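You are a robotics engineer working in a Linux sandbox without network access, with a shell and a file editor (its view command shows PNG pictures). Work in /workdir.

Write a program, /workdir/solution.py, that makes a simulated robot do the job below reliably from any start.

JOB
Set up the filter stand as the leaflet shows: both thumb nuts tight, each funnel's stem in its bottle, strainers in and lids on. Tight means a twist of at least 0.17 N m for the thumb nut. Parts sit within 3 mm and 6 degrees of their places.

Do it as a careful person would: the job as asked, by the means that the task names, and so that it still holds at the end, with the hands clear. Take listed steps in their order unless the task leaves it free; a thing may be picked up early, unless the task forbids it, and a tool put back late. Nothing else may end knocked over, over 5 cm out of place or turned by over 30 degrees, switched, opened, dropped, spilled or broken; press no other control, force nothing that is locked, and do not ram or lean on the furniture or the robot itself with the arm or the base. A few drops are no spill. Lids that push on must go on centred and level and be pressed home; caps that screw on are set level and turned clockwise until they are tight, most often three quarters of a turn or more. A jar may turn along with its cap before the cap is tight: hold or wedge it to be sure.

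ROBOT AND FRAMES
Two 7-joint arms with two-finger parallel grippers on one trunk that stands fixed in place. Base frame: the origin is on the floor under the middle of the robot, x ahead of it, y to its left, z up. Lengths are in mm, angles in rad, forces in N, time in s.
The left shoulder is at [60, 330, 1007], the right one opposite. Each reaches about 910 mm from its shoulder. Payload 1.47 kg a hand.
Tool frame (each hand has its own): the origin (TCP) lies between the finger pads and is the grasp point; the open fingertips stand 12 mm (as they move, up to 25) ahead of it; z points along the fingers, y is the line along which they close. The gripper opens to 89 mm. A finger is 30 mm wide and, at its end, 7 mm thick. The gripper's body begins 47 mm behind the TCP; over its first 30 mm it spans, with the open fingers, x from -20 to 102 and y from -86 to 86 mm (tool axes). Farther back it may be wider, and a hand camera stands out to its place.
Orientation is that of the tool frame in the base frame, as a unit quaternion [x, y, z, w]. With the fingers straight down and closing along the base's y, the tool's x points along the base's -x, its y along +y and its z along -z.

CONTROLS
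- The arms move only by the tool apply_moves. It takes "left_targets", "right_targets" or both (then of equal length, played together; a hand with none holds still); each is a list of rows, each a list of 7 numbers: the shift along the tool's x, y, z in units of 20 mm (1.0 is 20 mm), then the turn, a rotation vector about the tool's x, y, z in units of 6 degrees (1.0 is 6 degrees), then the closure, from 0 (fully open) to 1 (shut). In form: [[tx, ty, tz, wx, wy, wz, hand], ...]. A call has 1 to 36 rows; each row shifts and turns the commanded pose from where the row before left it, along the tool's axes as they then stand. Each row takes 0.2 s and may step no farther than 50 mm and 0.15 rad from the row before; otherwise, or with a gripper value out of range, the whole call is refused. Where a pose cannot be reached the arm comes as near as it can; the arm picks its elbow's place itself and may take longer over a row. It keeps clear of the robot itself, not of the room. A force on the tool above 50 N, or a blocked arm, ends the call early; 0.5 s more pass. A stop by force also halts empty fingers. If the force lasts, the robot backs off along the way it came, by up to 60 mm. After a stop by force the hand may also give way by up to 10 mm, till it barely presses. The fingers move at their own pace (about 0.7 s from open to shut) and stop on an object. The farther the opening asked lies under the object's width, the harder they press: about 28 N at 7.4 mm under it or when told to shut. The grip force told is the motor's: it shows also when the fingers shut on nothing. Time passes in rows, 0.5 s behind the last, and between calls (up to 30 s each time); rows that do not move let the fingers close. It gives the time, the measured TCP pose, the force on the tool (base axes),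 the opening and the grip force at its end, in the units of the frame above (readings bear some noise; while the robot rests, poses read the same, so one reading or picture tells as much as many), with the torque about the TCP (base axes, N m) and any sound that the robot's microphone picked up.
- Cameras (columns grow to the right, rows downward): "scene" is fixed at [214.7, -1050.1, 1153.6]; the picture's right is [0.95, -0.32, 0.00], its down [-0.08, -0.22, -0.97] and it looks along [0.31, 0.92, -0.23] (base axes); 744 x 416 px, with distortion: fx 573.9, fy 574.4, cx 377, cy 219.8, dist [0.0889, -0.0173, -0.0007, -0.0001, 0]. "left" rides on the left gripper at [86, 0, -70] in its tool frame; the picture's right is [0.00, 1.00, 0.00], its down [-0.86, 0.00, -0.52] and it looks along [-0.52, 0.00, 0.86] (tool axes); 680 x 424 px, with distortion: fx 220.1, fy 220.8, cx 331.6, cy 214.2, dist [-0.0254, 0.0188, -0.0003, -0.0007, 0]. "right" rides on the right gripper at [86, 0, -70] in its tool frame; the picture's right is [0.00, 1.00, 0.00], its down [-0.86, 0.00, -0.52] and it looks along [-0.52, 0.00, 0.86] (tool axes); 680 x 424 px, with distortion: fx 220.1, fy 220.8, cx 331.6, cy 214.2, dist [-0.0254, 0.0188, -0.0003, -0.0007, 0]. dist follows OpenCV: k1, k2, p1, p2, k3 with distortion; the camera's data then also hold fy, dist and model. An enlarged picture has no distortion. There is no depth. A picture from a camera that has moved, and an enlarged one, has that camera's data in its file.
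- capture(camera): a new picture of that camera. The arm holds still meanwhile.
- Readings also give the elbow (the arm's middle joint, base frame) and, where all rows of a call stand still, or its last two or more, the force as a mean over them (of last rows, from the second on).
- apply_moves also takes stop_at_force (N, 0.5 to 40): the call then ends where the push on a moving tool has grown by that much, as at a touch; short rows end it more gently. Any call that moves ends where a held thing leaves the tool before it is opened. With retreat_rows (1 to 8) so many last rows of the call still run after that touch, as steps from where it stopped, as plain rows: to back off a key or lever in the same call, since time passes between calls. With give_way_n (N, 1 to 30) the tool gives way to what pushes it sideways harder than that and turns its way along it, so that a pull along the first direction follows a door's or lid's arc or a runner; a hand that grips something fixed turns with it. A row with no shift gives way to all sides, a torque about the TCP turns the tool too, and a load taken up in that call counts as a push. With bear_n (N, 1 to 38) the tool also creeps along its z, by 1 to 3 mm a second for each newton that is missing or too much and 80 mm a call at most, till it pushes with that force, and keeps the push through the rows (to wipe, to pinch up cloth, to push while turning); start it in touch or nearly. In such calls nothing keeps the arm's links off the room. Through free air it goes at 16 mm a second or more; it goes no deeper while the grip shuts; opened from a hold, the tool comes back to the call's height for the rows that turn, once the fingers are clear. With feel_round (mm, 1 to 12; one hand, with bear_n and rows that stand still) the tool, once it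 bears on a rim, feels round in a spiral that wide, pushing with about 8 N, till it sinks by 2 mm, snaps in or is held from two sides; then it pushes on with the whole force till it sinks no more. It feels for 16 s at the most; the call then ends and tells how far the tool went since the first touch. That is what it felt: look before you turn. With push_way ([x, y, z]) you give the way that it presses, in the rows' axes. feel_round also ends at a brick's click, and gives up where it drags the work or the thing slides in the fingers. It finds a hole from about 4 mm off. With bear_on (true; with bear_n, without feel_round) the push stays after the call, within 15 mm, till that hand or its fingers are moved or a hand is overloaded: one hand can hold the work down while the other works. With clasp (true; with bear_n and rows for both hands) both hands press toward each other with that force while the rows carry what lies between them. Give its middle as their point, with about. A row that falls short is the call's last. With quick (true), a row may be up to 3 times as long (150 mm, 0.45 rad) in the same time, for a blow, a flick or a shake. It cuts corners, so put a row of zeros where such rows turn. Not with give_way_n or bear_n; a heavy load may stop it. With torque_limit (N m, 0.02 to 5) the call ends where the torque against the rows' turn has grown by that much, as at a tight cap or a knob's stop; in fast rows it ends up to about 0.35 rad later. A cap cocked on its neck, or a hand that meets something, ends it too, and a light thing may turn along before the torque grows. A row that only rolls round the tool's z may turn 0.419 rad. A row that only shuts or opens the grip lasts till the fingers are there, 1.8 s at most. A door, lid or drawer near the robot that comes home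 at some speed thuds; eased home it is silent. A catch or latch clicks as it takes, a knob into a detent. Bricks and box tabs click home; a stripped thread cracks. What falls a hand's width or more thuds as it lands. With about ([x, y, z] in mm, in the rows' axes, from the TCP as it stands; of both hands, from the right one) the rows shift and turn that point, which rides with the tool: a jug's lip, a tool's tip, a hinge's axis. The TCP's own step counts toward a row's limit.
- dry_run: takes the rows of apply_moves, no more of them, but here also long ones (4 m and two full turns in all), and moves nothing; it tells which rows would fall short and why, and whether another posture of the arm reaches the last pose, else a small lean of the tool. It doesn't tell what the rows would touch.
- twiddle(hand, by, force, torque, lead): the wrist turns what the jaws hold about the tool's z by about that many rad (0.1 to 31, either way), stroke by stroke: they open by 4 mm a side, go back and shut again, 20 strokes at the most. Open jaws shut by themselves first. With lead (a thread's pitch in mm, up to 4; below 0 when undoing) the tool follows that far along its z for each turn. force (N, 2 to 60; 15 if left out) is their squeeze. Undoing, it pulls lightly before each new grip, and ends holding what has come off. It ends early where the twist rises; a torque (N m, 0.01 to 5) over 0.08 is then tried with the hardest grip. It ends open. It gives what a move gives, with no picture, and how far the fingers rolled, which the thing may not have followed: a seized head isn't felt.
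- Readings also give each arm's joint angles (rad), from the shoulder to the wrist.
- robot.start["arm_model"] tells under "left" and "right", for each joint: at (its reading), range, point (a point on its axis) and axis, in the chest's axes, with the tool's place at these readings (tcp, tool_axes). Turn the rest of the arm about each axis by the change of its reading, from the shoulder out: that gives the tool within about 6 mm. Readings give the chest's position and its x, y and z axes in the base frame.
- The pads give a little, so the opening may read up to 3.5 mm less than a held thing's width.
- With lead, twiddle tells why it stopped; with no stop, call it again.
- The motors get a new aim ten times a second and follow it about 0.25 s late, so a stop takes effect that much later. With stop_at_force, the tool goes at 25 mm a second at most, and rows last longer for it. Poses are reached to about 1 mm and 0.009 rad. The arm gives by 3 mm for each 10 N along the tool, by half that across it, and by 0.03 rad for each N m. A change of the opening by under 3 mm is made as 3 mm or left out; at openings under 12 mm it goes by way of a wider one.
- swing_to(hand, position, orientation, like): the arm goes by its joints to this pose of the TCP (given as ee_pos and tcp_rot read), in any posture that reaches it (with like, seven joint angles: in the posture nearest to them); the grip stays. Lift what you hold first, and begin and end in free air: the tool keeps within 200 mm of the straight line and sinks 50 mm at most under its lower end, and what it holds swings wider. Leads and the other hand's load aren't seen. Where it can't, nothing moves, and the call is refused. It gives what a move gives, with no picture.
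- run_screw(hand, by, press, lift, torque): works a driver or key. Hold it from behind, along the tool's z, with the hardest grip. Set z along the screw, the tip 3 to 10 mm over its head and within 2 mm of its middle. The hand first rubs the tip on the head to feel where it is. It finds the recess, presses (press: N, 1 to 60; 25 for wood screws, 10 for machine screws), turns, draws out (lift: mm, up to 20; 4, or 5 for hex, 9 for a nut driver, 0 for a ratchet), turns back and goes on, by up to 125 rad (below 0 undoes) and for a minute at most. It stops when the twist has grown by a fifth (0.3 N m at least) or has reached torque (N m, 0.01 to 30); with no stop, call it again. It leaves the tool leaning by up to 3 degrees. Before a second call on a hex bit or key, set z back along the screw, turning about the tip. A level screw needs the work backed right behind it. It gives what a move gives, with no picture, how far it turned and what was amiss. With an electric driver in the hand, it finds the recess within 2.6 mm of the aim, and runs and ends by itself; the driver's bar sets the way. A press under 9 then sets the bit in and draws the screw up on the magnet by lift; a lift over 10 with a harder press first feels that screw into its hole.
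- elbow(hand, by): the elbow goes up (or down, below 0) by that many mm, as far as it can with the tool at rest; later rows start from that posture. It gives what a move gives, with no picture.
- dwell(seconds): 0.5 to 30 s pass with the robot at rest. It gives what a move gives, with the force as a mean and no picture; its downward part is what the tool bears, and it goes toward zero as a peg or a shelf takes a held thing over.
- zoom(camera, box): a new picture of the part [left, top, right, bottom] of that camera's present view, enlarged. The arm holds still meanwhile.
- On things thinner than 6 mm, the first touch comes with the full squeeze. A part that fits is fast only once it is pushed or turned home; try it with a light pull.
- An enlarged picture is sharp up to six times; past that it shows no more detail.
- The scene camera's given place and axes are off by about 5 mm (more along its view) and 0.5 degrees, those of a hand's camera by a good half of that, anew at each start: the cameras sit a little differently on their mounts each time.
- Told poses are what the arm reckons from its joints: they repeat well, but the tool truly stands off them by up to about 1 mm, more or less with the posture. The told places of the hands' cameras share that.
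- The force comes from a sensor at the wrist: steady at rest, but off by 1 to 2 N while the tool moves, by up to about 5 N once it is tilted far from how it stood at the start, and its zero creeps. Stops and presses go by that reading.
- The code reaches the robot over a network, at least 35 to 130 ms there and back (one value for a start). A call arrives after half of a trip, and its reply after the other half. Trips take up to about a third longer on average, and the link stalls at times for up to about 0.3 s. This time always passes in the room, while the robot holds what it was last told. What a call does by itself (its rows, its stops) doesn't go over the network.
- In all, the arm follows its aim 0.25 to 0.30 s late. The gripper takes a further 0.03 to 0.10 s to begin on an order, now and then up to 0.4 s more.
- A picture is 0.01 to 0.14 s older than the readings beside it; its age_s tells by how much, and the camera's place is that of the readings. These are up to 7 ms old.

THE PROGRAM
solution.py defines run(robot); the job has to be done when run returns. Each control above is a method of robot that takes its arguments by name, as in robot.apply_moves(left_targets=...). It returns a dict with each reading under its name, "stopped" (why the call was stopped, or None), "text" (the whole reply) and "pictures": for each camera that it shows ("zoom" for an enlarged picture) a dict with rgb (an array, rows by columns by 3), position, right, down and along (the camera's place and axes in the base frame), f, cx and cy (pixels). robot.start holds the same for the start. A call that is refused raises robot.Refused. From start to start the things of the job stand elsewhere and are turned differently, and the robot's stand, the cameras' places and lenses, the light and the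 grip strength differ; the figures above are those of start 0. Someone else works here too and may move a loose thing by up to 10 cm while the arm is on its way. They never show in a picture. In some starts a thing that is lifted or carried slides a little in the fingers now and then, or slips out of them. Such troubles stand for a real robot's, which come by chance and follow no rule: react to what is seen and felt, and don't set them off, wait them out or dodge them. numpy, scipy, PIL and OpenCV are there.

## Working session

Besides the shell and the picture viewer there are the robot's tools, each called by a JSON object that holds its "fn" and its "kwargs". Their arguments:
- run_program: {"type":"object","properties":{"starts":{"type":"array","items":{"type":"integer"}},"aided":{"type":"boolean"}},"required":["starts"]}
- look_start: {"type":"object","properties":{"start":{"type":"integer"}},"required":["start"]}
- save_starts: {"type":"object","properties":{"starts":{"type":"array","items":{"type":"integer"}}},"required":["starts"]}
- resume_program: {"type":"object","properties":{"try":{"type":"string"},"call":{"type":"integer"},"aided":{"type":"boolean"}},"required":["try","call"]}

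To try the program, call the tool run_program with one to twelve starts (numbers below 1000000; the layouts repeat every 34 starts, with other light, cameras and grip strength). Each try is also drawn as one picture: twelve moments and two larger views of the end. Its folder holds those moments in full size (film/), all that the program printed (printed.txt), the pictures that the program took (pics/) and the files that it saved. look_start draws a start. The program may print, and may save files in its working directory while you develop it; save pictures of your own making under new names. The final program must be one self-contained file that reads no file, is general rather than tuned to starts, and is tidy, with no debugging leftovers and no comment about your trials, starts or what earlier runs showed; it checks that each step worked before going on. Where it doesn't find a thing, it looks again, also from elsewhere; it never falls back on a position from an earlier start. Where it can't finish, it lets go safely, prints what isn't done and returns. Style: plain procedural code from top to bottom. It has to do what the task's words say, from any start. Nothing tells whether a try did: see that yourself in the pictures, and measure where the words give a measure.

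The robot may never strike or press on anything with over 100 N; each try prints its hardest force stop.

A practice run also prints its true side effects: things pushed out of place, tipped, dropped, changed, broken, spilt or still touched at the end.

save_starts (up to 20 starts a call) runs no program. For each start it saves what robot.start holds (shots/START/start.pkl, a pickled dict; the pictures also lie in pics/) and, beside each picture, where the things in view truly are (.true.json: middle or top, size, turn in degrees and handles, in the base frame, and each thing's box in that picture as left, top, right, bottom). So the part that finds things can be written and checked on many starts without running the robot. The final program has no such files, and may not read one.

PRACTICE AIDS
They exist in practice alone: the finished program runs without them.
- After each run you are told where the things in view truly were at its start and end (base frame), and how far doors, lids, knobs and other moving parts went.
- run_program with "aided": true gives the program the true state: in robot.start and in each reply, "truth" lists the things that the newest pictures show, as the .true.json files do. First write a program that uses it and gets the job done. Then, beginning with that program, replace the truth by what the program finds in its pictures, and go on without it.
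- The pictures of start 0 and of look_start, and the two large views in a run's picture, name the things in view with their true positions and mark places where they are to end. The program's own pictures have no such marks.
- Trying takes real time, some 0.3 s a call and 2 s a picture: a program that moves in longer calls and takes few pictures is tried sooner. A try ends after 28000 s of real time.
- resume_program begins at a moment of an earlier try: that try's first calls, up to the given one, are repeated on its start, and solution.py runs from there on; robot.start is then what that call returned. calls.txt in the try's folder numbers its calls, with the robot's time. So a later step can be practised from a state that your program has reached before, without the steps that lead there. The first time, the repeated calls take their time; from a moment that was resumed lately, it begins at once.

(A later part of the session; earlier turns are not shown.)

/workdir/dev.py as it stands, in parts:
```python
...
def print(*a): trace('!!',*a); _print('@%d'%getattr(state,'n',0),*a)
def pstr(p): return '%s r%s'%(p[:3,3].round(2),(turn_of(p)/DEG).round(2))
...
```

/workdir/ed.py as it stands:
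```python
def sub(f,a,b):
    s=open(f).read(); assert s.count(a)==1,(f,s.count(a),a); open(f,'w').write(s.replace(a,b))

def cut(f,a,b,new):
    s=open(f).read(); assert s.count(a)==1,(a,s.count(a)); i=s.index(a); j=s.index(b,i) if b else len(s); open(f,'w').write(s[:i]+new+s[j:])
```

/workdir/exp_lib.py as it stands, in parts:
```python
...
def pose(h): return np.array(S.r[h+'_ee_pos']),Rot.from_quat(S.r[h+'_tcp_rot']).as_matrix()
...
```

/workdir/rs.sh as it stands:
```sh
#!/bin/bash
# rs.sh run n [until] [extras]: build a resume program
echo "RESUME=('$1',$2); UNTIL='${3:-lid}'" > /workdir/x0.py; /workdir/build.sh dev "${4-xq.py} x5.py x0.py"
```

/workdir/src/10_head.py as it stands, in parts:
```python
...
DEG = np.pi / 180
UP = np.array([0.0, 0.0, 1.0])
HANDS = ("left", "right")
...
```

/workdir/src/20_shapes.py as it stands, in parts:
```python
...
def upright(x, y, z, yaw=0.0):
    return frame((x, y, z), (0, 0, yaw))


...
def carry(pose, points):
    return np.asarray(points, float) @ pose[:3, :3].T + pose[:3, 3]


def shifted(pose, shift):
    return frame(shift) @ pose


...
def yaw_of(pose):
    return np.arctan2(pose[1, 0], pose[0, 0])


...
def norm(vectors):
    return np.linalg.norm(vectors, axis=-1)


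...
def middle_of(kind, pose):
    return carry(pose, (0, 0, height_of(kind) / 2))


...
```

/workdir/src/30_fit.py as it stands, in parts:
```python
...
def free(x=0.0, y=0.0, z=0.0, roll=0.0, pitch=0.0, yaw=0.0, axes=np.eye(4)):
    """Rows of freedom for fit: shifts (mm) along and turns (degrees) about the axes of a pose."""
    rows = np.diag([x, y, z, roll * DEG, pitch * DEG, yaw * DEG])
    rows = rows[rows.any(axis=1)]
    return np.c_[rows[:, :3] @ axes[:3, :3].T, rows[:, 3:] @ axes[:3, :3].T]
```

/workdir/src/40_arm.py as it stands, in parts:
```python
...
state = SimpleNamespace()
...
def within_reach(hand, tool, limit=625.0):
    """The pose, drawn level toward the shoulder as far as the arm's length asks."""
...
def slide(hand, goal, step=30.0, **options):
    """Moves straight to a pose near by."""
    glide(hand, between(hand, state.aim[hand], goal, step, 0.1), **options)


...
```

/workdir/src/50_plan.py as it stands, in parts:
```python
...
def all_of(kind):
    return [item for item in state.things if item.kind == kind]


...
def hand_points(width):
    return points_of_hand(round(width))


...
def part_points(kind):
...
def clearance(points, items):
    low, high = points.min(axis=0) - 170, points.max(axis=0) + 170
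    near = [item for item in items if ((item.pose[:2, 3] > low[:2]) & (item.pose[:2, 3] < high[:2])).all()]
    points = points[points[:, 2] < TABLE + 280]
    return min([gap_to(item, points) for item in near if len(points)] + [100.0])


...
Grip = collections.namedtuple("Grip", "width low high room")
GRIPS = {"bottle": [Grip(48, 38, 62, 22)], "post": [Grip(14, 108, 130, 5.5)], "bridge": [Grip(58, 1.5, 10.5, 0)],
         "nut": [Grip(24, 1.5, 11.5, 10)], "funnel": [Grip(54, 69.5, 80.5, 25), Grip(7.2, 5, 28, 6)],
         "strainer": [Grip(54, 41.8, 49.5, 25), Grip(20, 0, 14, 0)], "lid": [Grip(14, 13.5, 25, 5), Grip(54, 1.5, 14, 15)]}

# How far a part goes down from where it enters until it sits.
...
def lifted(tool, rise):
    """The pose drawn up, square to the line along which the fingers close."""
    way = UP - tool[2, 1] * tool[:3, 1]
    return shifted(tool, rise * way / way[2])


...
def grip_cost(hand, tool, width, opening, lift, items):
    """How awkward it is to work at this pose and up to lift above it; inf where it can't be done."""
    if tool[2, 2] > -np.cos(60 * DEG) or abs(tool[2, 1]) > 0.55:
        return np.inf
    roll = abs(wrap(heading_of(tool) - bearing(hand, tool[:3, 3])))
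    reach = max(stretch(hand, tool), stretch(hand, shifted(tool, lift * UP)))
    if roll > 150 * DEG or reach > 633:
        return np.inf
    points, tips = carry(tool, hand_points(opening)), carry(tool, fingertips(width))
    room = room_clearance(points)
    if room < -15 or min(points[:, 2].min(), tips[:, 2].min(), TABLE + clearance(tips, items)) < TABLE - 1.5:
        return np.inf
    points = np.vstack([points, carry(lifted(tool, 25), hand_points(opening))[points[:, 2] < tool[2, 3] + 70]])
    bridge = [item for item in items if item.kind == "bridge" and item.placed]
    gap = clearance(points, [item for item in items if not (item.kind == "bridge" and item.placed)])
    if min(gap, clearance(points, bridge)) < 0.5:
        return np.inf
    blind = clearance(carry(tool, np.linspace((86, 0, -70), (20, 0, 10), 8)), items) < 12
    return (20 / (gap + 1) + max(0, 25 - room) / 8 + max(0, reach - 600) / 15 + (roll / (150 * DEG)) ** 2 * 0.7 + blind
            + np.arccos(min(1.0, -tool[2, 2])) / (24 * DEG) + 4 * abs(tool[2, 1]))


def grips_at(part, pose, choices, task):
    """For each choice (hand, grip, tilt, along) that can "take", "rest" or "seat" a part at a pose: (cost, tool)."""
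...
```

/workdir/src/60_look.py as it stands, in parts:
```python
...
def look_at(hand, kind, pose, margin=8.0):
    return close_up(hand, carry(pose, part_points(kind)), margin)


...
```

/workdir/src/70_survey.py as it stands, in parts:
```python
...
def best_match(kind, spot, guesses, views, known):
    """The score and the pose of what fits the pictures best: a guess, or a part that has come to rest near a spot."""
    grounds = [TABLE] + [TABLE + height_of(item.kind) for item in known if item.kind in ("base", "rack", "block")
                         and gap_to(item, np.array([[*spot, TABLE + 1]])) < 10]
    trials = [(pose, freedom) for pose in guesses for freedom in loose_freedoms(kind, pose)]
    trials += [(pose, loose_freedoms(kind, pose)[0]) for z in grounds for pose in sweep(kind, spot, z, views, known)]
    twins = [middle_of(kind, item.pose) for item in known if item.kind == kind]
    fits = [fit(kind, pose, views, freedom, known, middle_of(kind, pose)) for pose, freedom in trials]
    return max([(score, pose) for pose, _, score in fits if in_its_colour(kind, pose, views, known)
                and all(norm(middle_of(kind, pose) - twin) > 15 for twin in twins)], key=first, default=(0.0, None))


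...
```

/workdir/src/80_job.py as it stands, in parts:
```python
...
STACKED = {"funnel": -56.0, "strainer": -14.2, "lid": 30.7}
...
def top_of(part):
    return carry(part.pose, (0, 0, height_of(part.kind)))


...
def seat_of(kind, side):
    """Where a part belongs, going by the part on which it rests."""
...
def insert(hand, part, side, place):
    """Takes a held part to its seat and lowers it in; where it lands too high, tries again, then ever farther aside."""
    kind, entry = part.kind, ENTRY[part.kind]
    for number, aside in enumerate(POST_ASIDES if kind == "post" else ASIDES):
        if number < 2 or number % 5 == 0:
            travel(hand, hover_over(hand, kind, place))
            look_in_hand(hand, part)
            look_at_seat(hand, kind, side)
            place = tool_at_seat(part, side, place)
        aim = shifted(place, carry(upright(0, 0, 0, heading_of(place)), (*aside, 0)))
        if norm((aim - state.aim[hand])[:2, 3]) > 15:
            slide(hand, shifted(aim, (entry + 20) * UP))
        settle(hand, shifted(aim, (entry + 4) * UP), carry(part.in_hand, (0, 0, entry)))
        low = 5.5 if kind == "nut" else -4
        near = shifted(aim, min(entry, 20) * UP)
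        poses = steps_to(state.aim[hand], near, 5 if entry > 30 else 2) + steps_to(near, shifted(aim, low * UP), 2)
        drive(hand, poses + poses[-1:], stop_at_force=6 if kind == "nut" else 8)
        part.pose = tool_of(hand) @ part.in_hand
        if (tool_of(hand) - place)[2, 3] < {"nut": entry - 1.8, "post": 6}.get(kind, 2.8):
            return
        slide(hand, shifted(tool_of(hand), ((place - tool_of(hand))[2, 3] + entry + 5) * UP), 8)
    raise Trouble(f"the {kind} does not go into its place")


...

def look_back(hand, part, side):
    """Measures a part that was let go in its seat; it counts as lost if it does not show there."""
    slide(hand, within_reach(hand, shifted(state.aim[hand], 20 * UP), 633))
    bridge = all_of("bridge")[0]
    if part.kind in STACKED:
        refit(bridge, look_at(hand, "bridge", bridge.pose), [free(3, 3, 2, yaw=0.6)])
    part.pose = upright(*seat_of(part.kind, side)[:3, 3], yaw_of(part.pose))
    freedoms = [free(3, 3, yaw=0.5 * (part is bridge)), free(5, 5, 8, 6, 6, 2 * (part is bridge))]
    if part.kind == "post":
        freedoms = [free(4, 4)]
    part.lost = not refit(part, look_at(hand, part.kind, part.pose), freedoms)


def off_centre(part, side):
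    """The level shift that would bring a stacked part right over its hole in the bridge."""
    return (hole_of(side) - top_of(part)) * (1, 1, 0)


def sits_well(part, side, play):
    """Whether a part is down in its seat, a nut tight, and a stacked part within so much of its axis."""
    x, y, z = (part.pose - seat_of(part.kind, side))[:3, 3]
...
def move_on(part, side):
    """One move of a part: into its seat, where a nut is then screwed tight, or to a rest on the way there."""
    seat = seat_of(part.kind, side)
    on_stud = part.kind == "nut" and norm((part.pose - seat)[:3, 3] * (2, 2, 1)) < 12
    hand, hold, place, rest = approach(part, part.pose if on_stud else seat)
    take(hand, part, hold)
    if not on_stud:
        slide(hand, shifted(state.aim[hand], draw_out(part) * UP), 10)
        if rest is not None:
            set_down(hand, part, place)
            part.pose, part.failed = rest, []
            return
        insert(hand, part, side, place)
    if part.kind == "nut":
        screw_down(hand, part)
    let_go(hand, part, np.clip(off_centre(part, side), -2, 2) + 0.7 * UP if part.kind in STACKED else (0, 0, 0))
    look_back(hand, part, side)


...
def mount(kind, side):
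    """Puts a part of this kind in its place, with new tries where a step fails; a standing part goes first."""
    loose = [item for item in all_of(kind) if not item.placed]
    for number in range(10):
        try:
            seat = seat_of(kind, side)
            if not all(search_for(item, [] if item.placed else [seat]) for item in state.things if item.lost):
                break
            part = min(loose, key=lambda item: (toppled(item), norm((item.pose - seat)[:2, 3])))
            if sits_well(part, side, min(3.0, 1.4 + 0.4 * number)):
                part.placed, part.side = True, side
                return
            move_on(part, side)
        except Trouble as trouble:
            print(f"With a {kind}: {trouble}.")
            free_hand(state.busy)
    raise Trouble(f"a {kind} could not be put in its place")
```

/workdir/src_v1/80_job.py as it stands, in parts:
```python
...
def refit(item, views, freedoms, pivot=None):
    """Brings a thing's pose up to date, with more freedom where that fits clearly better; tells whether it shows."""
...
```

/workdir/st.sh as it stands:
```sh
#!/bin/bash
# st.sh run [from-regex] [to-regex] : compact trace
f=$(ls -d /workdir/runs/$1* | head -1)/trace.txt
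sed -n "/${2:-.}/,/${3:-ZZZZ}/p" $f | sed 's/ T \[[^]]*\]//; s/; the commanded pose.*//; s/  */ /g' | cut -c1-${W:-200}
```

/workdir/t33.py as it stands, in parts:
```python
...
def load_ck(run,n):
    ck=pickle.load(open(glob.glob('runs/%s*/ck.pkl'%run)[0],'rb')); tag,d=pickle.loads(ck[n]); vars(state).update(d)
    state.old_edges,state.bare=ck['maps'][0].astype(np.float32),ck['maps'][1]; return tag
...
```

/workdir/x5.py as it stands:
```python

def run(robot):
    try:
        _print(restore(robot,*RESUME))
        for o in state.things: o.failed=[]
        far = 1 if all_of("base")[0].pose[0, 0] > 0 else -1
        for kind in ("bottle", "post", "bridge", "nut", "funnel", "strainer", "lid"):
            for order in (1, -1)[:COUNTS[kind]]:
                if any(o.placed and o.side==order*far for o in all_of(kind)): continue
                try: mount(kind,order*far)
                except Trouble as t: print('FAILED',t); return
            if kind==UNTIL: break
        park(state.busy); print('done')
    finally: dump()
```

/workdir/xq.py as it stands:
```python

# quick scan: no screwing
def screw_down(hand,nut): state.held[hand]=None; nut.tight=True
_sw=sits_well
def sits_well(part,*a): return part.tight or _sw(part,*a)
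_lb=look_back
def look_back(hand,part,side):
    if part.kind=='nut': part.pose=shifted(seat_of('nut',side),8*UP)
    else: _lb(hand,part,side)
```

```bash
cd /workdir; W=170 ./st.sh 030 | grep -E '=====|grip|depth|offc|!!' | sed 's/ r\[[^]]*\]//' | cut -c1-130 | sed -n 8,28p; cat > t37.py <<'E'
exec(open('t33.py').read().split("if __name__=='__main__':\n  load")[0])
load_ck('030',413)
for o in state.things: o.failed=[]; print(o.kind,pstr(o.pose),o.placed,o.lost)
part=min(all_of('nut'),key=lambda p:norm(p.pose[:2,3]-(574,-53))); g=GRIPS['nut'][0]
choices=list(itertools.product(HANDS,[g],np.arange(0,60,8)*DEG,(0,)))
picks=grips_at(part,part.pose,choices,'take'); print('picks',[(c[0][0],round(c[2]/DEG),round(float(v[0]),1)) for c,v in picks.items()])
for s in (1,-1):
  places=grips_at(part,seat_of('nut',s),choices,'seat'); print('places',seat_of('nut',s)[:3,3],[(c[0][0],round(c[2]/DEG),round(float(v[0]),1)) for c,v in places.items()])
E
python3 t37.py
```

```text
===== bottle 1 @278 real 100 cpu 34 rss 251
 grip left w 48 tilt 0 along 0 head -120 -15 from [ 470.42 -161.45 740. ] rest None 0.9s
 depth [1.05 0.85 1. ]
===== bottle -1 @302 real 153 cpu 36 rss 251
 grip right w 48 tilt 56 along 0 head -73 -0 from [473.45 -56.32 764. ] rest None 1.4s
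 depth [ 0.4 0.18 -2.3 ]
===== post 1 @324 real 201 cpu 38 rss 251
 grip left w 14 tilt 8 along 0 head -8 -0 from [620.47 -58.77 746. ] rest None 0.2s
 depth [ 0.43 -0.21 -0.52]
===== post -1 @352 real 260 cpu 39 rss 251
 grip left w 14 tilt 56 along 0 head 77 -91 from [ 652.01 -149.7 746.95] rest None 0.4s
 depth [-1.05 -2.37 -2.66]
===== bridge 1 @383 real 323 cpu 41 rss 251
 grip left w 58 tilt 0 along 0 head -90 -91 from [481.65 91.15 749.01] rest None 1.0s
 depth [ 0.85 -0.24 0.33]
===== nut 1 @413 real 392 cpu 45 rss 251
!! With a nut: no grip reaches the nut and its place.
!! found nut [574. -53. 773.] lean 1
!! With a nut: no grip reaches the nut and its place.
!! found nut [574. -53. 773.] lean 1
!! With a nut: no grip reaches the nut and its place.
base [614.54 150.52 740.  ] r[ 0.    0.   89.46] True False
rack [657.26 352.72 740.  ] r[ 0.    0.   90.03] False False
bridge [614.33 149.9  893.5 ] r[  0.67   0.24 -90.54] True False
lid [533.09 404.55 740.  ] r[0. 0. 0.] False False
lid [528.67 284.54 740.  ] r[0. 0. 0.] False False
bottle [615.46 187.01 758.  ] r[  0.     0.   104.45] True False
bottle [613.52 114.84 755.49] r[-0.07  0.41 -0.52] True False
strainer [447.28 468.05 791.  ] r[  0. 180.   0.] False False
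strainer [449.85 453.03 740.  ] r[0. 0. 0.] False False
funnel [753.26 152.84 743.3 ] r[-73.43  40.52 103.89] False False
funnel [839.04 404.1  822.  ] r[  0. 180.   0.] False False
nut [573.44 -52.4  766.  ] r[ -0.    -0.   -97.61] False False
nut [ 565.52 -111.72  766.  ] r[ -0.    -0.   -97.61] False False
block [594.26 -85.37 740.  ] r[ -0.    -0.   -97.61] False False
post [615.57 237.95 746.  ] r[ -0.    -0.   -90.62] True False
post [612.46  61.73 746.  ] r[ -0.    -0.   -90.63] True False
picks [('l', 0, 5.7), ('l', 8, 6.0), ('l', 16, 6.4), ('l', 24, 6.8), ('l', 32, 7.4), ('l', 40, 7.9), ('l', 48, 8.4), ('l', 56, 8.9), ('r', 0, 5.7), ('r', 8, 6.0), ('r', 16, 6.4), ('r', 24, 6.8), ('r', 32, 7.3), ('r', 40, 7.8), ('r', 48, 8.4), ('r', 56, 8.9)]
places [615.56979837 237.94869011 904.5       ] []
places [612.45585481  61.72985149 904.5       ] [('l', 0, 1.5), ('l', 8, 1.8), ('l', 16, 2.2), ('l', 24, 2.5), ('l', 32, 2.9), ('l', 40, 3.2), ('l', 48, 3.5), ('l', 56, 3.8), ('r', 0, 3.5), ('r', 8, 2.2), ('r', 16, 2.2), ('r', 24, 2.5), ('r', 32, 2.9), ('r', 40, 3.2), ('r', 48, 3.5), ('r', 56, 3.8)]
```

```bash
cd /workdir; python3 - <<'E'
from ed import *
sub('src/80_job.py','''                part.placed, part.side = True, side
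''','''                part.pose = upright(*top_of(part)[:2], seat_of(kind, side)[2, 3], yaw_of(part.pose))
                part.placed, part.side = True, side
''')
f='src/50_plan.py'
sub(f,'''    points = np.vstack([points, carry(lifted(tool, 25), hand_points(opening))[points[:, 2] < tool[2, 3] + 70]])
''','''    points = np.vstack([carry(lifted(tool, 2), hand_points(opening)),
                        carry(lifted(tool, 25), hand_points(opening))[points[:, 2] < tool[2, 3] + 70]])
''')
sub(f,'''         "strainer": [Grip(54, 41.8, 49.5, 25), Grip(20, 0, 14, 0)], "lid": [''','''         "strainer": [Grip(54, 41.8, 49.5, 25), Grip(20, 0, 14, 0)],
         "lid": [''')
f='src/70_survey.py'
sub(f,'''    twins = [middle_of(kind, item.pose) for item in known if item.kind == kind]
''','''    twins = [item for item in known if item.kind == kind]
''')
sub(f,'''and all(norm(middle_of(kind, pose) - twin) > 15 for twin in twins)], key''','''and clearance(carry(pose, part_points(kind)), twins) > -4], key''')
s=open('x5.py').read()
sub('x5.py',"        for o in state.things: o.failed=[]\n","""        for o in state.things:
            o.failed=[]
            if o.placed and o.kind=='bridge': o.pose=upright(*o.pose[:2,3],892.5,yaw_of(o.pose))
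        for o in all_of('strainer'):
            if norm(o.pose[:2,3]-(449.85,453))<1: o.pose=upright(700,512,740); o.lost=True
""")
E
./rs.sh 030 413; tail -3 runs/030*/calls.txt; head -3 runs/030*/calls.txt
```

```text
1756 solution.py
455 631.2 s zoom
456 633.0 s apply_moves
457 633.1 s zoom
1 5.4 s apply_moves
2 6.8 s swing_to
3 8.0 s apply_moves
```

{"fn": "resume_program", "kwargs": {"try": "030_start28", "call": 413}}

```text
start 28: the program ran to its end; ended at 1577 s after 593 calls; force stops 0; side effects: none; picture: runs/031_start28/film.png
truly, at the start (base frame, mm): filter stand base middle [613.0, 147.0, 752.0], turned -91.0 degrees; funnel bridge middle [484.0, 88.0, 756.0], turned -90.0 degrees; square post middle [626.0, -60.0, 831.0], turned -98.0 degrees; catch bottle middle [475.0, -163.0, 786.0], turned 34.0 degrees; plastic funnel middle [726.0, 197.0, 781.0], turned -93.0 degrees; cone strainer middle [701.0, 510.0, 765.0], turned 127.0 degrees; strainer lid middle [536.0, 402.0, 754.0], turned 177.0 degrees; square post middle [617.0, -120.0, 831.0], turned -98.0 degrees; catch bottle middle [482.0, -67.0, 786.0], turned 63.0 degrees; plastic funnel middle [786.0, 350.0, 781.0], turned 102.0 degrees; cone strainer middle [543.0, 479.0, 765.0], turned -104.0 degrees; strainer lid middle [504.0, 264.0, 754.0], turned -170.0 degrees; thumb nut middle [579.0, -54.0, 772.0], turned -98.0 degrees; thumb nut middle [571.0, -113.0, 772.0], turned -98.0 degrees; post block middle [600.0, -87.0, 756.0], turned -98.0 degrees; bridge rest middle [484.0, 88.0, 745.0], turned -90.0 degrees
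truly, at the end (base frame, mm): filter stand base middle [613.0, 147.0, 752.0], turned -91.0 degrees; funnel bridge middle [614.0, 148.0, 899.0], turned -91.0 degrees; square post middle [614.0, 235.0, 831.0], turned -91.0 degrees; catch bottle middle [614.0, 184.0, 804.0], turned 139.0 degrees; plastic funnel middle [614.0, 185.0, 878.0], turned 164.0 degrees; cone strainer middle [612.0, 112.0, 904.0], turned 164.0 degrees; strainer lid middle [614.0, 112.0, 938.0], turned 161.0 degrees; square post middle [612.0, 59.0, 831.0], turned 179.0 degrees; catch bottle middle [614.0, 112.0, 804.0], turned -166.0 degrees; plastic funnel middle [613.0, 111.0, 878.0], turned -135.0 degrees; cone strainer middle [614.0, 184.0, 904.0], turned -106.0 degrees; strainer lid middle [615.0, 184.0, 938.0], turned 107.0 degrees; thumb nut middle [614.0, 235.0, 919.0], turned -24.0 degrees; thumb nut middle [612.0, 59.0, 919.0], turned -42.0 degrees; tube connector middle [470.0, -363.0, 746.0], turned 180.0 degrees; tube connector middle [507.0, -341.0, 746.0], turned 180.0 degrees
('mount', 'nut', 1)
@485 found strainer [693. 605. 765.] lean 180
@620 With a funnel: the funnel does not go into its place.
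@679 With a funnel: the funnel does not go into its place.
@748 With a funnel: the funnel does not go into its place.
@806 With a funnel: the funnel is not where it was seen.
@816 found funnel [770.  92. 757.] lean 71
@830 REFUSED swing_to was refused (it found no way there; nothing moved) [0.41 0.66 0.1  1.11 0.45 0.99 0.58] [0.25 0.84 0.21 0.92 0.58 0.93 2.  ]
@871 With a strainer: the strainer is not where it was seen.
@880 found strainer [427. 376. 757.] lean 58
@924 With a strainer: the strainer is not where it was seen.
@932 found strainer [423. 420. 757.] lean 58
@1005 done
```

```bash
cd /workdir; W=170 ./st.sh 031 '===== funnel' | grep -E '=====|grip|depth|offc|!!' | sed 's/ r\[[^]]*\]//g' | cut -c1-140 | head -60;  W=170 ./st.sh 031 '===== funnel' '!! With a funnel' | tail -75 | head -36 | cut -c1-150
```

```text
===== funnel 1 @528 real 454 cpu 23 rss 309
 grip left w 54 tilt -80 along 0 head -58 30 from [753.26 152.84 743.3 ] rest [833.47 139.32 743.3 ] 3.4s
 grip left w 54 tilt -48 along 0 head 30 74 from [833.47 139.32 743.3 ] rest None 0.9s
 grip left w 54 tilt 48 along 0 head -147 -91 from [841.08 146.18 743.87] rest None 0.8s
 depth [ 0.18 0.15 -0.08]
 offcentre funnel [-0.04 3.03 0. ] 3.0
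 grip left w 54 tilt 0 along 0 head -90 -91 from [613.65 188.15 836.12] rest None 0.9s
!! With a funnel: the funnel does not go into its place.
 grip left w 54 tilt 8 along 0 head -90 -92 from [614.07 188.1 838.18] rest None 0.8s
!! With a funnel: the funnel does not go into its place.
 grip left w 54 tilt 16 along 0 head -90 -91 from [615.07 187.46 837.5 ] rest None 0.7s
!! With a funnel: the funnel does not go into its place.
 grip left w 54 tilt 24 along 0 head -90 -91 from [615.58 188.4 838.04] rest None 0.8s
 depth [1.05 1.38 2.65]
 offcentre funnel [0.08 1.55 0. ] 1.6
===== funnel -1 @778 real 1241 cpu 43 rss 309
 grip left w 7 tilt -128 along 0 head -45 54 from [839.04 404.1 822. ] rest [779.32 113.47 743.3 ] 12.4s
 grip right w 54 tilt 40 along 0 head -120 89 from [779.32 113.47 743.3 ] rest None 1.0s
!! With a funnel: the funnel is not where it was seen.
!! found funnel [770. 92. 757.] lean 71
 grip right w 54 tilt 24 along 0 head -109 74 from [781.88 129.15 743.3 ] rest None 1.0s
!! REFUSED swing_to was refused (it found no way there; nothing moved) [0.41 0.66 0.1 1.11 0.45 0.99 0.58] [0.25 0.84 0.21 0.92 0.58 0.93 2.
 depth [ 0.29 -0.45 0.11]
 offcentre funnel [-0.2 -1.16 0. ] 1.2
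===== strainer 1 @846 real 1389 cpu 63 rss 309
 grip left w 54 tilt 152 along 0 head 15 60 from [447.28 468.05 791. ] rest [429.19 381.27 743.4 ] 5.5s
 grip left w 54 tilt 16 along 0 head 60 14 from [429.19 381.27 743.4 ] rest None 1.2s
!! With a strainer: the strainer is not where it was seen.
!! found strainer [427. 376. 757.] lean 58
 grip left w 54 tilt 24 along 0 head 64 -31 from [417.28 356.87 743.4 ] rest None 1.2s
 depth [1.4 0.23 2.68]
 offcentre strainer [-0.17 -0.28 0. ] 0.3
===== strainer -1 @903 real 1489 cpu 76 rss 309
 grip left w 54 tilt -128 along 0 head 90 -120 from [692.77 604.54 791. ] rest [429.19 421.27 743.4 ] 2.6s
 grip left w 54 tilt -120 along 0 head 89 -120 from [698.4 605.7 794.05] rest [429.19 421.27 743.4 ] 3.1s
 grip left w 54 tilt 48 along 0 head 60 -46 from [429.19 421.27 743.4 ] rest None 1.2s
!! With a strainer: the strainer is not where it was seen.
!! found strainer [423. 420. 757.] lean 58
 grip left w 54 tilt 32 along 0 head 56 -31 from [410.64 402.49 743.4 ] rest None 1.2s
 depth [ 1.26 -0.01 -0. ]
 offcentre strainer [-1.06 -0.04 0. ] 1.1
===== lid 1 @957 real 1617 cpu 89 rss 309
 grip left w 14 tilt 0 along 0 head 15 -16 from [528.67 284.54 740. ] rest None 1.2s
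 depth [ 0.05 -1. -0.61]
 offcentre lid [ 1.08 -0.1 0. ] 1.1
===== lid -1 @979 real 1664 cpu 92 rss 309
 grip left w 14 tilt 0 along 0 head 0 -16 from [533.09 404.55 740. ] rest None 0.9s
 depth [ 0.83 -1.07 -0.51]
 offcentre lid [0.31 0.05 0. ] 0.3
!! done
 inhand [ 0.12 0.21 -0.47] [ 0.07 -0.1 0. ]
 fit59 @587 look_at_seat bridge [613.33 152.2 890.44] r[ -0. -0. -91.55] d [-0.3 0.1 0. ] s 0.38 w 0.30
 fit60 @587 look_at_seat bridge [613.32 152.2 890.44] r[ -0. -0. -91.57] d [-0.3 0.1 0. ] s 0.38 w 0.30
 #588 816s settle l 2 [614.3, 188.2, 997.6] F [0.2, 0.1, 0.0] w 52.4 27.1 Ey 265 J [ 0.6 0.4 -0.4 1.5 0.1 1.3 -1.4] 
 #589 821s insert l 24 [615.8, 187.9, 930.3] F [-0.2, -0.1, 0.7] w 52.4 27.6 Ey 261 J [ 0.6 0.4 -0.4 1.7 0.2 1.1 -1.4] ["stopped in row 24 (left hand)
 #590 824s insert l 10 [616.4, 188.0, 999.8] F [0.2, 0.0, -0.1] w 52.4 27.4 Ey 268 J [ 0.6 0.4 -0.4 1.5 0.1 1.3 -1.4] 
 #591 825s settle l 2 [615.0, 187.4, 998.6] F [0.5, -0.1, -0.1] w 52.4 26.9 Ey 269 J [ 0.6 0.4 -0.4 1.5 0.1 1.3 -1.4] 
 #592 826s settle l 2 [614.8, 187.4, 998.4] F [0.2, -0.1, -0.3] w 52.4 27.1 Ey 268 J [ 0.6 0.3 -0.4 1.5 0.1 1.3 -1.4] 
 #593 831s insert l 24 [615.7, 187.2, 930.2] F [-0.3, 0.0, 0.9] w 52.4 28.1 Ey 263 J [ 0.5 0.4 -0.3 1.7 0.1 1.1 -1.4] ["stopped in row 24 (left hand):
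 #594 834s insert l 10 [615.6, 187.1, 999.4] F [0.3, 0.1, 0.0] w 52.4 27.6 Ey 270 J [ 0.5 0.4 -0.3 1.5 0.1 1.3 -1.4] 
 #595 835s settle l 2 [614.5, 190.0, 998.2] F [0.3, -0.2, 0.0] w 52.4 27.4 Ey 270 J [ 0.5 0.3 -0.3 1.5 0.1 1.3 -1.4] 
 #596 836s settle l 2 [614.5, 189.8, 998.2] F [0.0, -0.1, -0.3] w 52.4 27.1 Ey 271 J [ 0.5 0.3 -0.3 1.5 0.1 1.3 -1.4] 
 #597 841s insert l 24 [615.9, 188.2, 930.4] F [-0.1, -0.2, 0.8] w 52.4 27.9 Ey 265 J [ 0.5 0.4 -0.3 1.7 0.1 1.1 -1.4] ["stopped in row 24 (left hand)
 #598 844s insert l 10 [615.6, 188.4, 999.8] F [0.2, 0.0, -0.3] w 52.4 27.6 Ey 273 J [ 0.5 0.3 -0.3 1.5 0.1 1.3 -1.4] 
 #599 845s settle l 2 [615.7, 188.4, 998.5] F [0.0, 0.2, -0.1] w 52.4 27.4 Ey 272 J [ 0.5 0.4 -0.3 1.5 0.1 1.3 -1.4] 
 #600 850s insert l 24 [617.0, 187.6, 930.3] F [0.1, 0.0, 0.4] w 52.4 27.5 Ey 268 J [ 0.5 0.4 -0.3 1.7 0.1 1.1 -1.4] ["stopped in row 24 (left hand): 
 #601 853s insert l 10 [616.6, 187.4, 999.8] F [-0.1, -0.1, -0.2] w 52.4 27.5 Ey 274 J [ 0.5 0.4 -0.3 1.5 0.1 1.3 -1.4] 
 #602 854s travel l 2 [614.3, 188.7, 1019.9] F [0.0, 0.1, -0.2] w 52.4 27.6 Ey 276 J [ 0.5 0.3 -0.3 1.5 0.1 1.3 -1.4] 
 fit61 @603 look_in_hand funnel [613.94 188.31 928.08] r[ -0.11 -0.1 -90.76] d [-0.3 0.1 0.2] s 0.53 w 0.42
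 fit62 @603 look_in_hand funnel [613.94 188.32 928.08] r[ -0.11 -0.1 -90.77] d [-0.3 0.1 0.2] s 0.53 w 0.42
 inhand [-0.08 0.21 -0.24] [-0.03 -0. -0. ]
 fit63 @604 look_at_seat bridge [613.27 152.44 890.44] r[ -0. -0. -91.52] d [-0.1 0.2 0. ] s 0.40 w 0.32
 fit64 @604 look_at_seat bridge [613.28 152.44 890.44] r[ -0. -0. -91.52] d [-0. 0.2 0. ] s 0.40 w 0.32
 #605 855s settle l 2 [613.2, 188.7, 998.3] F [-0.2, 0.1, -0.1] w 52.4 27.7 Ey 276 J [ 0.5 0.3 -0.3 1.5 0.1 1.3 -1.4] 
 #606 861s insert l 24 [614.9, 188.0, 930.2] F [-0.1, 0.0, 0.8] w 52.4 27.1 Ey 271 J [ 0.5 0.4 -0.3 1.7 0.1 1.1 -1.4] ["stopped in row 24 (left hand):
 #607 863s insert l 10 [615.1, 187.9, 999.3] F [0.2, 0.3, 0.0] w 52.4 26.7 Ey 277 J [ 0.5 0.3 -0.3 1.5 0.1 1.3 -1.4] 
 #608 864s settle l 2 [614.6, 186.3, 998.3] F [-0.1, 0.4, 0.0] w 52.4 27.2 Ey 277 J [ 0.5 0.3 -0.3 1.5 0.1 1.3 -1.4] 
 #609 870s insert l 24 [616.6, 186.1, 930.1] F [0.1, 0.2, 0.5] w 52.4 27.4 Ey 272 J [ 0.5 0.4 -0.2 1.7 0.1 1.1 -1.4] ["stopped in row 24 (left hand): 
 #610 872s insert l 10 [616.7, 185.8, 999.7] F [0.0, 0.2, -0.1] w 52.4 27.4 Ey 277 J [ 0.4 0.3 -0.2 1.5 0.1 1.3 -1.4] 
 #611 873s settle l 2 [614.8, 190.3, 997.9] F [0.3, 0.1, 0.1] w 52.4 27.3 Ey 279 J [ 0.4 0.3 -0.2 1.5 0.1 1.3 -1.4] 
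 #612 879s insert l 24 [616.4, 190.0, 930.6] F [0.1, 0.1, 0.8] w 52.4 27.0 Ey 275 J [ 0.4 0.4 -0.2 1.7 0.1 1.1 -1.4] ["stopped in row 24 (left hand): 
 #613 881s insert l 10 [617.0, 190.3, 999.0] F [0.3, 0.1, -0.4] w 52.4 27.7 Ey 281 J [ 0.4 0.3 -0.2 1.5 0.1 1.3 -1.4] 
 #614 882s settle l 2 [617.1, 188.9, 997.8] F [0.3, 0.2, -0.1] w 52.4 27.1 Ey 281 J [ 0.4 0.3 -0.2 1.5 0.1 1.3 -1.4] 
 #615 883s settle l 2 [616.7, 189.0, 997.4] F [0.3, 0.3, 0.3] w 52.4 27.4 Ey 280 J [ 0.4 0.3 -0.2 1.5 0.1 1.3 -1.4] 
 #616 889s insert l 24 [618.4, 188.0, 930.5] F [-0.1, -0.1, 0.5] w 52.4 26.4 Ey 276 J [ 0.4 0.4 -0.2 1.6 0.1 1.1 -1.4] ["stopped in row 24 (left hand)
 #617 891s insert l 10 [618.0, 187.6, 998.2] F [0.1, 0.1, 0.1] w 52.4 27.5 Ey 281 J [ 0.4 0.4 -0.2 1.5 0.1 1.3 -1.4] 
```

```bash
cd /workdir; W=170 ./st.sh 031 '===== funnel' '===== strainer' | grep -E 'look_back .* s |look_at_seat|offc' | head -8;  W=170 ./st.sh 031 | grep -E 'look_back bridge' | cut -c1-130;  W=170 ./st.sh 028 | grep -E 'look_back bridge' | cut -c1-130
```

```text
 fit44 @560 look_at_seat bridge [613.02 150.56 892.5 ] r[ -0. -0. -90.84] d [1.2 2.6 0. ] s 0.52 w 0.39
 fit45 @560 look_at_seat bridge [613.01 150.57 892.5 ] r[ -0. -0. -90.87] d [1.2 2.6 0. ] s 0.52 w 0.39
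 fit46 @570 look_back bridge [613.13 148.44 890.44] r[ -0. -0. -90.81] d [ 0.1 -2.1 -2.1] s 0.47 w 0.43
 fit47 @571 look_back funnel [613.62 187.48 834.44] r[ -0. -0. -90.28] d [-0. 3. 0.] s 0.38 w 0.32
 fit48 @571 look_back funnel [613.65 188.15 836.12] r[ 0.4 0.36 -90.28] d [0. 3.7 1.7] s 0.63 w 0.50
 offcentre funnel [-0.04 3.03 0. ] 3.0
 fit55 @581 look_at_seat bridge [613.65 152.09 890.44] r[ -0. -0. -91.37] d [0.5 3.7 0. ] s 0.37 w 0.29
 fit56 @581 look_at_seat bridge [613.54 152.1 890.44] r[ -0. -0. -91.52] d [0.4 3.7 0. ] s 0.37 w 0.29
 fit46 @570 look_back bridge [613.13 148.44 890.44] r[ -0. -0. -90.81] d [ 0.1 -2.1 -2.1] s 0.47 w 0.43
 fit105 @777 look_back bridge [613.63 149.96 891.44] r[ -0. -0. -90.74] d [ 0.2 -1.4 1. ] s 0.47 w 0.43
 fit123 @845 look_back bridge [610.43 146.93 891.24] r[ -0. -0. -90.61] d [ 0. 0.5 -0.2] s 0.58 w 0.49
 fit141 @902 look_back bridge [612.76 150.43 893.39] r[ -0. -0. -90.7] d [0.5 0.3 2.2] s 0.36 w 0.31
 fit161 @956 look_back bridge [612.32 150.4 893.52] r[ -0. -0. -90.77] d [0.7 0.1 0.1] s 0.71 w 0.54
 fit172 @978 look_back bridge [611.88 150.49 893.49] r[ -0. -0. -90.64] d [-0.5 -0. -0. ] s 0.65 w 0.56
 fit183 @1000 look_back bridge [611.64 150.22 893.92] r[ -0. -0. -90.62] d [-0.2 0.2 0.4] s 0.60 w 0.51
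 fit59 @205 look_back bridge [684.24 -59.33 892.5 ] r[ 0. 0. 80.45] d [ 0.1 -0.3 0. ] s 0.31 w 0.27
 fit60 @205 look_back bridge [684.2 -59.51 891.16] r[-0.04 0.06 80.47] d [ 0. -0.4 -1.3] s 0.44 w 0.43
 fit85 @261 look_back bridge [684.63 -59.7 890.87] r[-0.04 0.06 80.26] d [ 0.1 -0.5 -0.3] s 0.50 w 0.46
 fit96 @292 look_back bridge [685.37 -59.5 892.02] r[-0.04 0.06 80. ] d [-0.1 0. 1.1] s 0.62 w 0.50
 fit107 @314 look_back bridge [685.3 -59.39 892.73] r[-0.04 0.06 79.96] d [ 0.5 -0.3 0.7] s 0.76 w 0.59
 fit118 @340 look_back bridge [684.37 -58.6 890.86] r[-0.04 0.06 80.44] d [-0.7 1. -1.9] s 0.53 w 0.45
 fit129 @366 look_back bridge [685.06 -59.13 892.9 ] r[-0.04 0.06 80.07] d [-0.4 0.6 2. ] s 0.67 w 0.54
 fit140 @392 look_back bridge [684.43 -58.26 890.58] r[-0.04 0.06 80.38] d [-0.7 -0.1 -2.3] s 0.61 w 0.50
```

```bash
cd /workdir; python3 - <<'E'
from ed import *
f='src/80_job.py'
cut(f,'def look_back(','def off_centre','''def look_back(hand, part, side):
    """Measures a part that was let go in its seat; it counts as lost if it does not show there.

    A small difference in height is the camera's own error and is taken out along the line of sight.
    """
    slide(hand, within_reach(hand, shifted(state.aim[hand], 20 * UP), 633))
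    bridge = all_of("bridge")[0]
    if part.kind in STACKED:
        refit(bridge, look_at(hand, "bridge", bridge.pose), [free(3, 3, yaw=0.6)])
    seat = seat_of(part.kind, side)
    part.pose = upright(*seat[:3, 3], yaw_of(part.pose))
    view = look_at(hand, part.kind, part.pose)
    freedoms = [free(3, 3, yaw=0.5 * (part is bridge)), free(5, 5, 8, 6, 6, 2 * (part is bridge))]
    part.lost = not refit(part, view, [free(4, 4)] if part.kind == "post" else freedoms)
    rise, sight = (part.pose - seat)[2, 3], top_of(part) - view.pose[:3, 3]
    if abs(rise) < 3:
        part.pose = shifted(part.pose, -rise * sight / sight[2])


''')
sub(f,'''{"nut": entry - 1.8, "post": 6}.get(kind, 2.8):''','''{"nut": entry - 1.8, "post": 6}.get(kind, 2.8 + 0.15 * number):''')
sub(f,'''part.pose, part.failed = rest, []''','''part.pose, part.stood, part.lost, part.failed = rest, rest, True, []''')
sub(f,'for number in range(10):','for number in range(12):')
sub('x5.py',"""        for o in all_of('strainer'):
            if norm(o.pose[:2,3]-(449.85,453))<1: o.pose=upright(700,512,740); o.lost=True
""","")
E
./build.sh dev "xq.py x4.py"
```

```text
1772 solution.py
```

{"fn": "resume_program", "kwargs": {"try": "022_start29", "call": 157}}

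```text
start 29: the program ran to its end; ended at 1516 s after 873 calls; force stops 0; side effects: none; picture: runs/032_start29/film.png
truly, at the start (base frame, mm): filter stand base middle [618.0, 83.0, 752.0], turned -153.0 degrees; funnel bridge middle [423.0, 42.0, 756.0], turned 71.0 degrees; square post middle [730.0, -77.0, 831.0], turned -90.0 degrees; catch bottle middle [587.0, -161.0, 786.0], turned 44.0 degrees; plastic funnel middle [474.0, 462.0, 781.0], turned -77.0 degrees; cone strainer middle [570.0, 340.0, 803.0], turned -90.0 degrees; strainer lid middle [795.0, 352.0, 754.0], turned 158.0 degrees; square post middle [730.0, -137.0, 831.0], turned -90.0 degrees; catch bottle middle [587.0, -251.0, 786.0], turned 141.0 degrees; plastic funnel middle [384.0, 241.0, 781.0], turned 136.0 degrees; cone strainer middle [574.0, 443.0, 765.0], turned -149.0 degrees; strainer lid middle [480.0, 295.0, 754.0], turned -59.0 degrees; thumb nut middle [683.0, -77.0, 772.0], turned -90.0 degrees; thumb nut middle [683.0, -137.0, 772.0], turned -90.0 degrees; bridge rest middle [450.0, 50.0, 745.0], turned -90.0 degrees; funnel rack middle [610.0, 300.0, 779.0], turned -90.0 degrees
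truly, at the end (base frame, mm): filter stand base middle [618.0, 83.0, 752.0], turned -153.0 degrees; funnel bridge middle [618.0, 83.0, 899.0], turned -153.0 degrees; square post middle [540.0, 43.0, 831.0], turned -153.0 degrees; catch bottle middle [587.0, 68.0, 804.0], turned 131.0 degrees; plastic funnel middle [586.0, 66.0, 878.0], turned -78.0 degrees; cone strainer middle [650.0, 98.0, 905.0], turned -127.0 degrees; strainer lid middle [795.0, 352.0, 754.0], turned 158.0 degrees; square post middle [697.0, 123.0, 831.0], turned -63.0 degrees; catch bottle middle [651.0, 99.0, 804.0], turned 92.0 degrees; plastic funnel middle [650.0, 99.0, 878.0], turned 9.0 degrees; cone strainer middle [658.0, 407.0, 755.0], turned 64.0 degrees; strainer lid middle [493.0, 269.0, 755.0], turned -94.0 degrees; thumb nut middle [697.0, 123.0, 919.0], turned -33.0 degrees; thumb nut middle [539.0, 43.0, 919.0], turned -37.0 degrees; funnel rack middle [610.0, 292.0, 779.0], turned -92.0 degrees; tube connector middle [420.0, -413.0, 746.0], turned 180.0 degrees
from 022_start29
[('post', [673, -7, 747], 90), ('bottle', [582, -188, 786], 50), ('funnel', [386, 523, 781], 180), ('funnel', [463, 193, 756], 70), ('strainer', [627, 415, 755], 58), ('lid', [493, 269, 755], 138)]
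@162 found lid [493. 267. 755.] lean 138
@351 A bottle is not found.
@429 found strainer [628. 412. 757.] lean 58
@449 found funnel [463. 192. 757.] lean 70
@524 found funnel [386. 522. 781.] lean 180
@531 found post [672.  -8. 747.] lean 90
@531 With a bottle: no grip reaches the bottle and its place.
@537 found bottle [ 583. -171.  764.] lean 90
@582 With a bottle: the left hand met something.
@615 With a bottle: the right hand met something.
@616 Putting the bottle back: the right hand did not get there.
@624 found bottle [ 579. -198.  764.] lean 90
@684 found post [553. -84. 747.] lean 90
@826 found funnel [396. 414. 757.] lean 70
@877 With a strainer: the fingers met something on their way to the strainer.
@885 found strainer [632. 408. 755.] lean 58
@892 With a strainer: the fingers met something on their way to the strainer.
@901 found strainer [635. 408. 756.] lean 58
@908 With a strainer: the fingers met something on their way to the strainer.
@916 found strainer [639. 408. 755.] lean 58
@920 With a strainer: the fingers met something on their way to the strainer.
@926 found strainer [639. 407. 755.] lean 58
@933 With a strainer: the fingers met something on their way to the strainer.
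@941 found strainer [639. 407. 756.] lean 58
@948 With a strainer: the fingers met something on their way to the strainer.
@956 found strainer [642. 405. 756.] lean 58
@963 With a strainer: the fingers met something on their way to the strainer.
@972 found strainer [646. 405. 756.] lean 58
@976 With a strainer: the fingers met something on their way to the strainer.
@982 found strainer [648. 405. 755.] lean 58
@986 With a strainer: the fingers met something on their way to the strainer.
@992 found strainer [651. 405. 755.] lean 58
@999 With a strainer: the fingers met something on their way to the strainer.
@1007 found strainer [651. 404. 754.] lean 58
@1014 With a strainer: the fingers met something on their way to the strainer.
@1022 found strainer [653. 404. 755.] lean 58
@1028 With a strainer: the fingers met something on their way to the strainer.
@1030 FAILED a strainer could not be put in its place
```

```bash
cd /workdir; W=190 ./st.sh 032 '===== bottle' '===== post' | grep -E -B3 '!! With|Putting' | sed 's/ Ey.*\] //' | cut -c1-170 | head -30; echo; W=190 ./st.sh 032 '===== strainer' | grep -E 'grip|take|seen_loose' | sed 's/ Ey[^]]*\] //' | cut -c1-150 | sed -n '8,40p'
```

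```text
===== bottle 1 @531 real 630 cpu 77 rss 488
!! With a bottle: no grip reaches the bottle and its place.
--
 fit91 @581 look_at_seat base [618. 81.98 740. ] r[ 0. 0. 26.8] d [-0.8 -1. 0. ] s 0.49 w 0.34
 fit92 @581 look_at_seat base [617.99 81.98 740. ] r[ 0. 0. 26.81] d [-0.8 -1. 0. ] s 0.49 w 0.34
 #582 753s settle l 2 [579.2, 57.8, 850.4] F [2.1, 0.9, 23.3] w 46.4 21.8
!! With a bottle: the left hand met something.
--
 fit102 @613 look_at_seat base [618.05 82.37 740. ] r[ 0. 0. 26.82] d [0. 0.4 0. ] s 0.54 w 0.32
 #614 805s settle r 5 [584.9, 67.7, 851.9] F [1.8, -2.6, 13.2] w 46.4 21.6
 #615 806s settle r 2 [580.8, 71.0, 846.9] F [-0.2, -1.2, 22.1] w 46.4 22.4
!! With a bottle: the right hand met something.
 #616 812s travel r 25 [577.4, -164.1, 781.8] F [0.2, 0.2, -0.8] w 46.4 22.4
!! Putting the bottle back: the right hand did not get there.

 grip left w 20 tilt 64 along 0 head -55 90 from [612.78 427.59 743.4 ] r[ 23.58 54.65 -42.53] rest [440. 338.37 743.4 ] r[-45.19 45.19 81.53] 4.8s
 fit199 @875 seen_loose strainer [613.52 428.68 743.4 ] r[ 23.88 54.56 -43.09] d [ 0.7 1.1 -0. ] s 0.52 w 0.42
 fit200 @875 seen_loose strainer [613.35 428.66 743.03] r[ 23.93 54.49 -42.75] d [ 0.6 1.1 -0.4] s 0.52 w 0.42
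 #876 1217s take l 2 [631.6, 435.7, 828.6] F [0.3, -0.3, 0.4] w 36.0 0.0
 #877 1220s take l 11 [625.9, 432.1, 794.5] F [-1.1, 1.1, 8.2] w 31.9 8.6["stopped in row 10 (left hand): the force on the tool changed by as much 
 grip left w 20 tilt -56 along 0 head 125 -0 from [616.92 424.24 741.65] r[ 23.85 54.22 -42.8 ] rest [821.63 440. 743.4 ] r[-87.27 0. 157.43] 3.6s
 fit202 @890 seen_loose strainer [617.49 425.85 741.65] r[ 24.06 54.16 -43.17] d [0.6 1.6 0. ] s 0.39 w 0.29
 fit203 @890 seen_loose strainer [617.9 425.03 741.27] r[ 23.05 52.91 -42.9 ] d [ 1. 0.8 -0.4] s 0.38 w 0.30
 #891 1245s take l 2 [636.7, 431.4, 825.7] F [0.2, -0.1, 0.5] w 36.0 0.0
 #892 1247s take l 11 [630.3, 427.9, 793.9] F [0.1, -0.3, -0.1] w 36.0 0.0["stopped in row 9 (left hand): the force on the tool changed by as much a
 grip left w 20 tilt -64 along 0 head 123 -0 from [621.21 424.27 742. ] r[ 25.06 53.72 -43.76] rest [821.63 440. 743.4 ] r[-87.27 0. 157.43] 3.6s
 fit205 @906 seen_loose strainer [622.17 426.4 742. ] r[ 25.22 53.67 -44.06] d [1. 2.1 0. ] s 0.40 w 0.32
 fit206 @906 seen_loose strainer [623.04 424.59 740.92] r[ 23.57 51.44 -43.94] d [ 1.8 0.3 -1.1] s 0.38 w 0.30
 #907 1273s take l 2 [639.4, 432.4, 827.6] F [0.1, -0.5, 0.3] w 35.7 0.1
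 #908 1275s take l 11 [632.9, 429.3, 793.0] F [0.4, -0.2, 0.6] w 35.7 0.1["stopped in row 9 (left hand): the force on the tool changed by as much as
 grip left w 20 tilt 56 along 0 head -57 60 from [624.45 423.82 741.11] r[ 24.78 53.79 -43.83] rest [429.19 341.27 743.4 ] r[-30.27 52.42 54.6 ] 3.9s
 fit208 @918 seen_loose strainer [624.01 424.69 741.11] r[ 24.86 53.76 -43.97] d [-0.4 0.9 -0. ] s 0.48 w 0.38
 fit209 @918 seen_loose strainer [624.38 424.36 742.76] r[ 25.01 54. -43.85] d [-0.1 0.5 1.6] s 0.55 w 0.43
 #919 1297s take l 2 [642.4, 429.4, 825.8] F [0.4, -0.1, 0.5] w 36.0 0.0
 #920 1299s take l 11 [637.0, 425.9, 794.5] F [0.1, 0.7, 1.0] w 36.0 0.8["stopped in row 9 (left hand): the force on the tool changed by as much as
 grip left w 20 tilt 72 along 0 head -56 90 from [625.16 423.25 741.13] r[ 24.42 53.99 -43.7 ] rest [440. 338.37 743.4 ] r[-45.19 45.19 81.53] 4.2s
 fit211 @931 seen_loose strainer [624.37 423.58 741.13] r[ 24.42 53.98 -43.71] d [-0.8 0.3 0. ] s 0.44 w 0.35
 fit212 @931 seen_loose strainer [624.78 423.43 742.89] r[ 24.51 54.05 -43.72] d [-0.4 0.2 1.8] s 0.52 w 0.42
 #932 1322s take l 2 [642.3, 431.5, 829.9] F [0.4, -0.3, 0.3] w 35.7 0.0
 #933 1324s take l 12 [636.7, 427.4, 797.6] F [0.4, 0.3, 1.1] w 36.0 0.7["stopped in row 9 (left hand): the force on the tool changed by as much as 
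 grip left w 20 tilt -72 along 0 head 124 -90 from [624.67 423.01 741.94] r[ 24.49 53.96 -43.75] rest [440. 338.37 743.4 ] r[-45.19 45.19 81.53] 4.0s
 fit214 @946 seen_loose strainer [625.16 425.25 741.94] r[ 24.61 53.92 -43.96] d [0.5 2.2 0. ] s 0.40 w 0.29
 fit215 @946 seen_loose strainer [625.6 424.54 741.21] r[ 24.4 53.33 -43.93] d [ 0.9 1.5 -0.7] s 0.41 w 0.31
 #947 1350s take l 2 [642.5, 433.9, 830.0] F [0.6, -0.7, 0.5] w 36.5 0.1
 #948 1353s take l 12 [635.9, 429.2, 789.9] F [0.4, -0.2, 0.6] w 35.7 0.0["stopped in row 11 (left hand): the force on the tool changed by as much a
 grip left w 20 tilt -56 along 0 head 125 -90 from [626.85 420.99 742.05] r[ 23.27 54.41 -43.21] rest [440. 338.37 743.4 ] r[-45.19 45.19 81.53] 4.2s
 fit217 @961 seen_loose strainer [627.72 423.28 742.05] r[ 23.48 54.35 -43.6 ] d [0.9 2.3 0. ] s 0.43 w 0.31
 fit218 @961 seen_loose strainer [628.38 421.84 740.83] r[ 22.48 53.03 -43.33] d [ 1.5 0.8 -1.2] s 0.38 w 0.31
```

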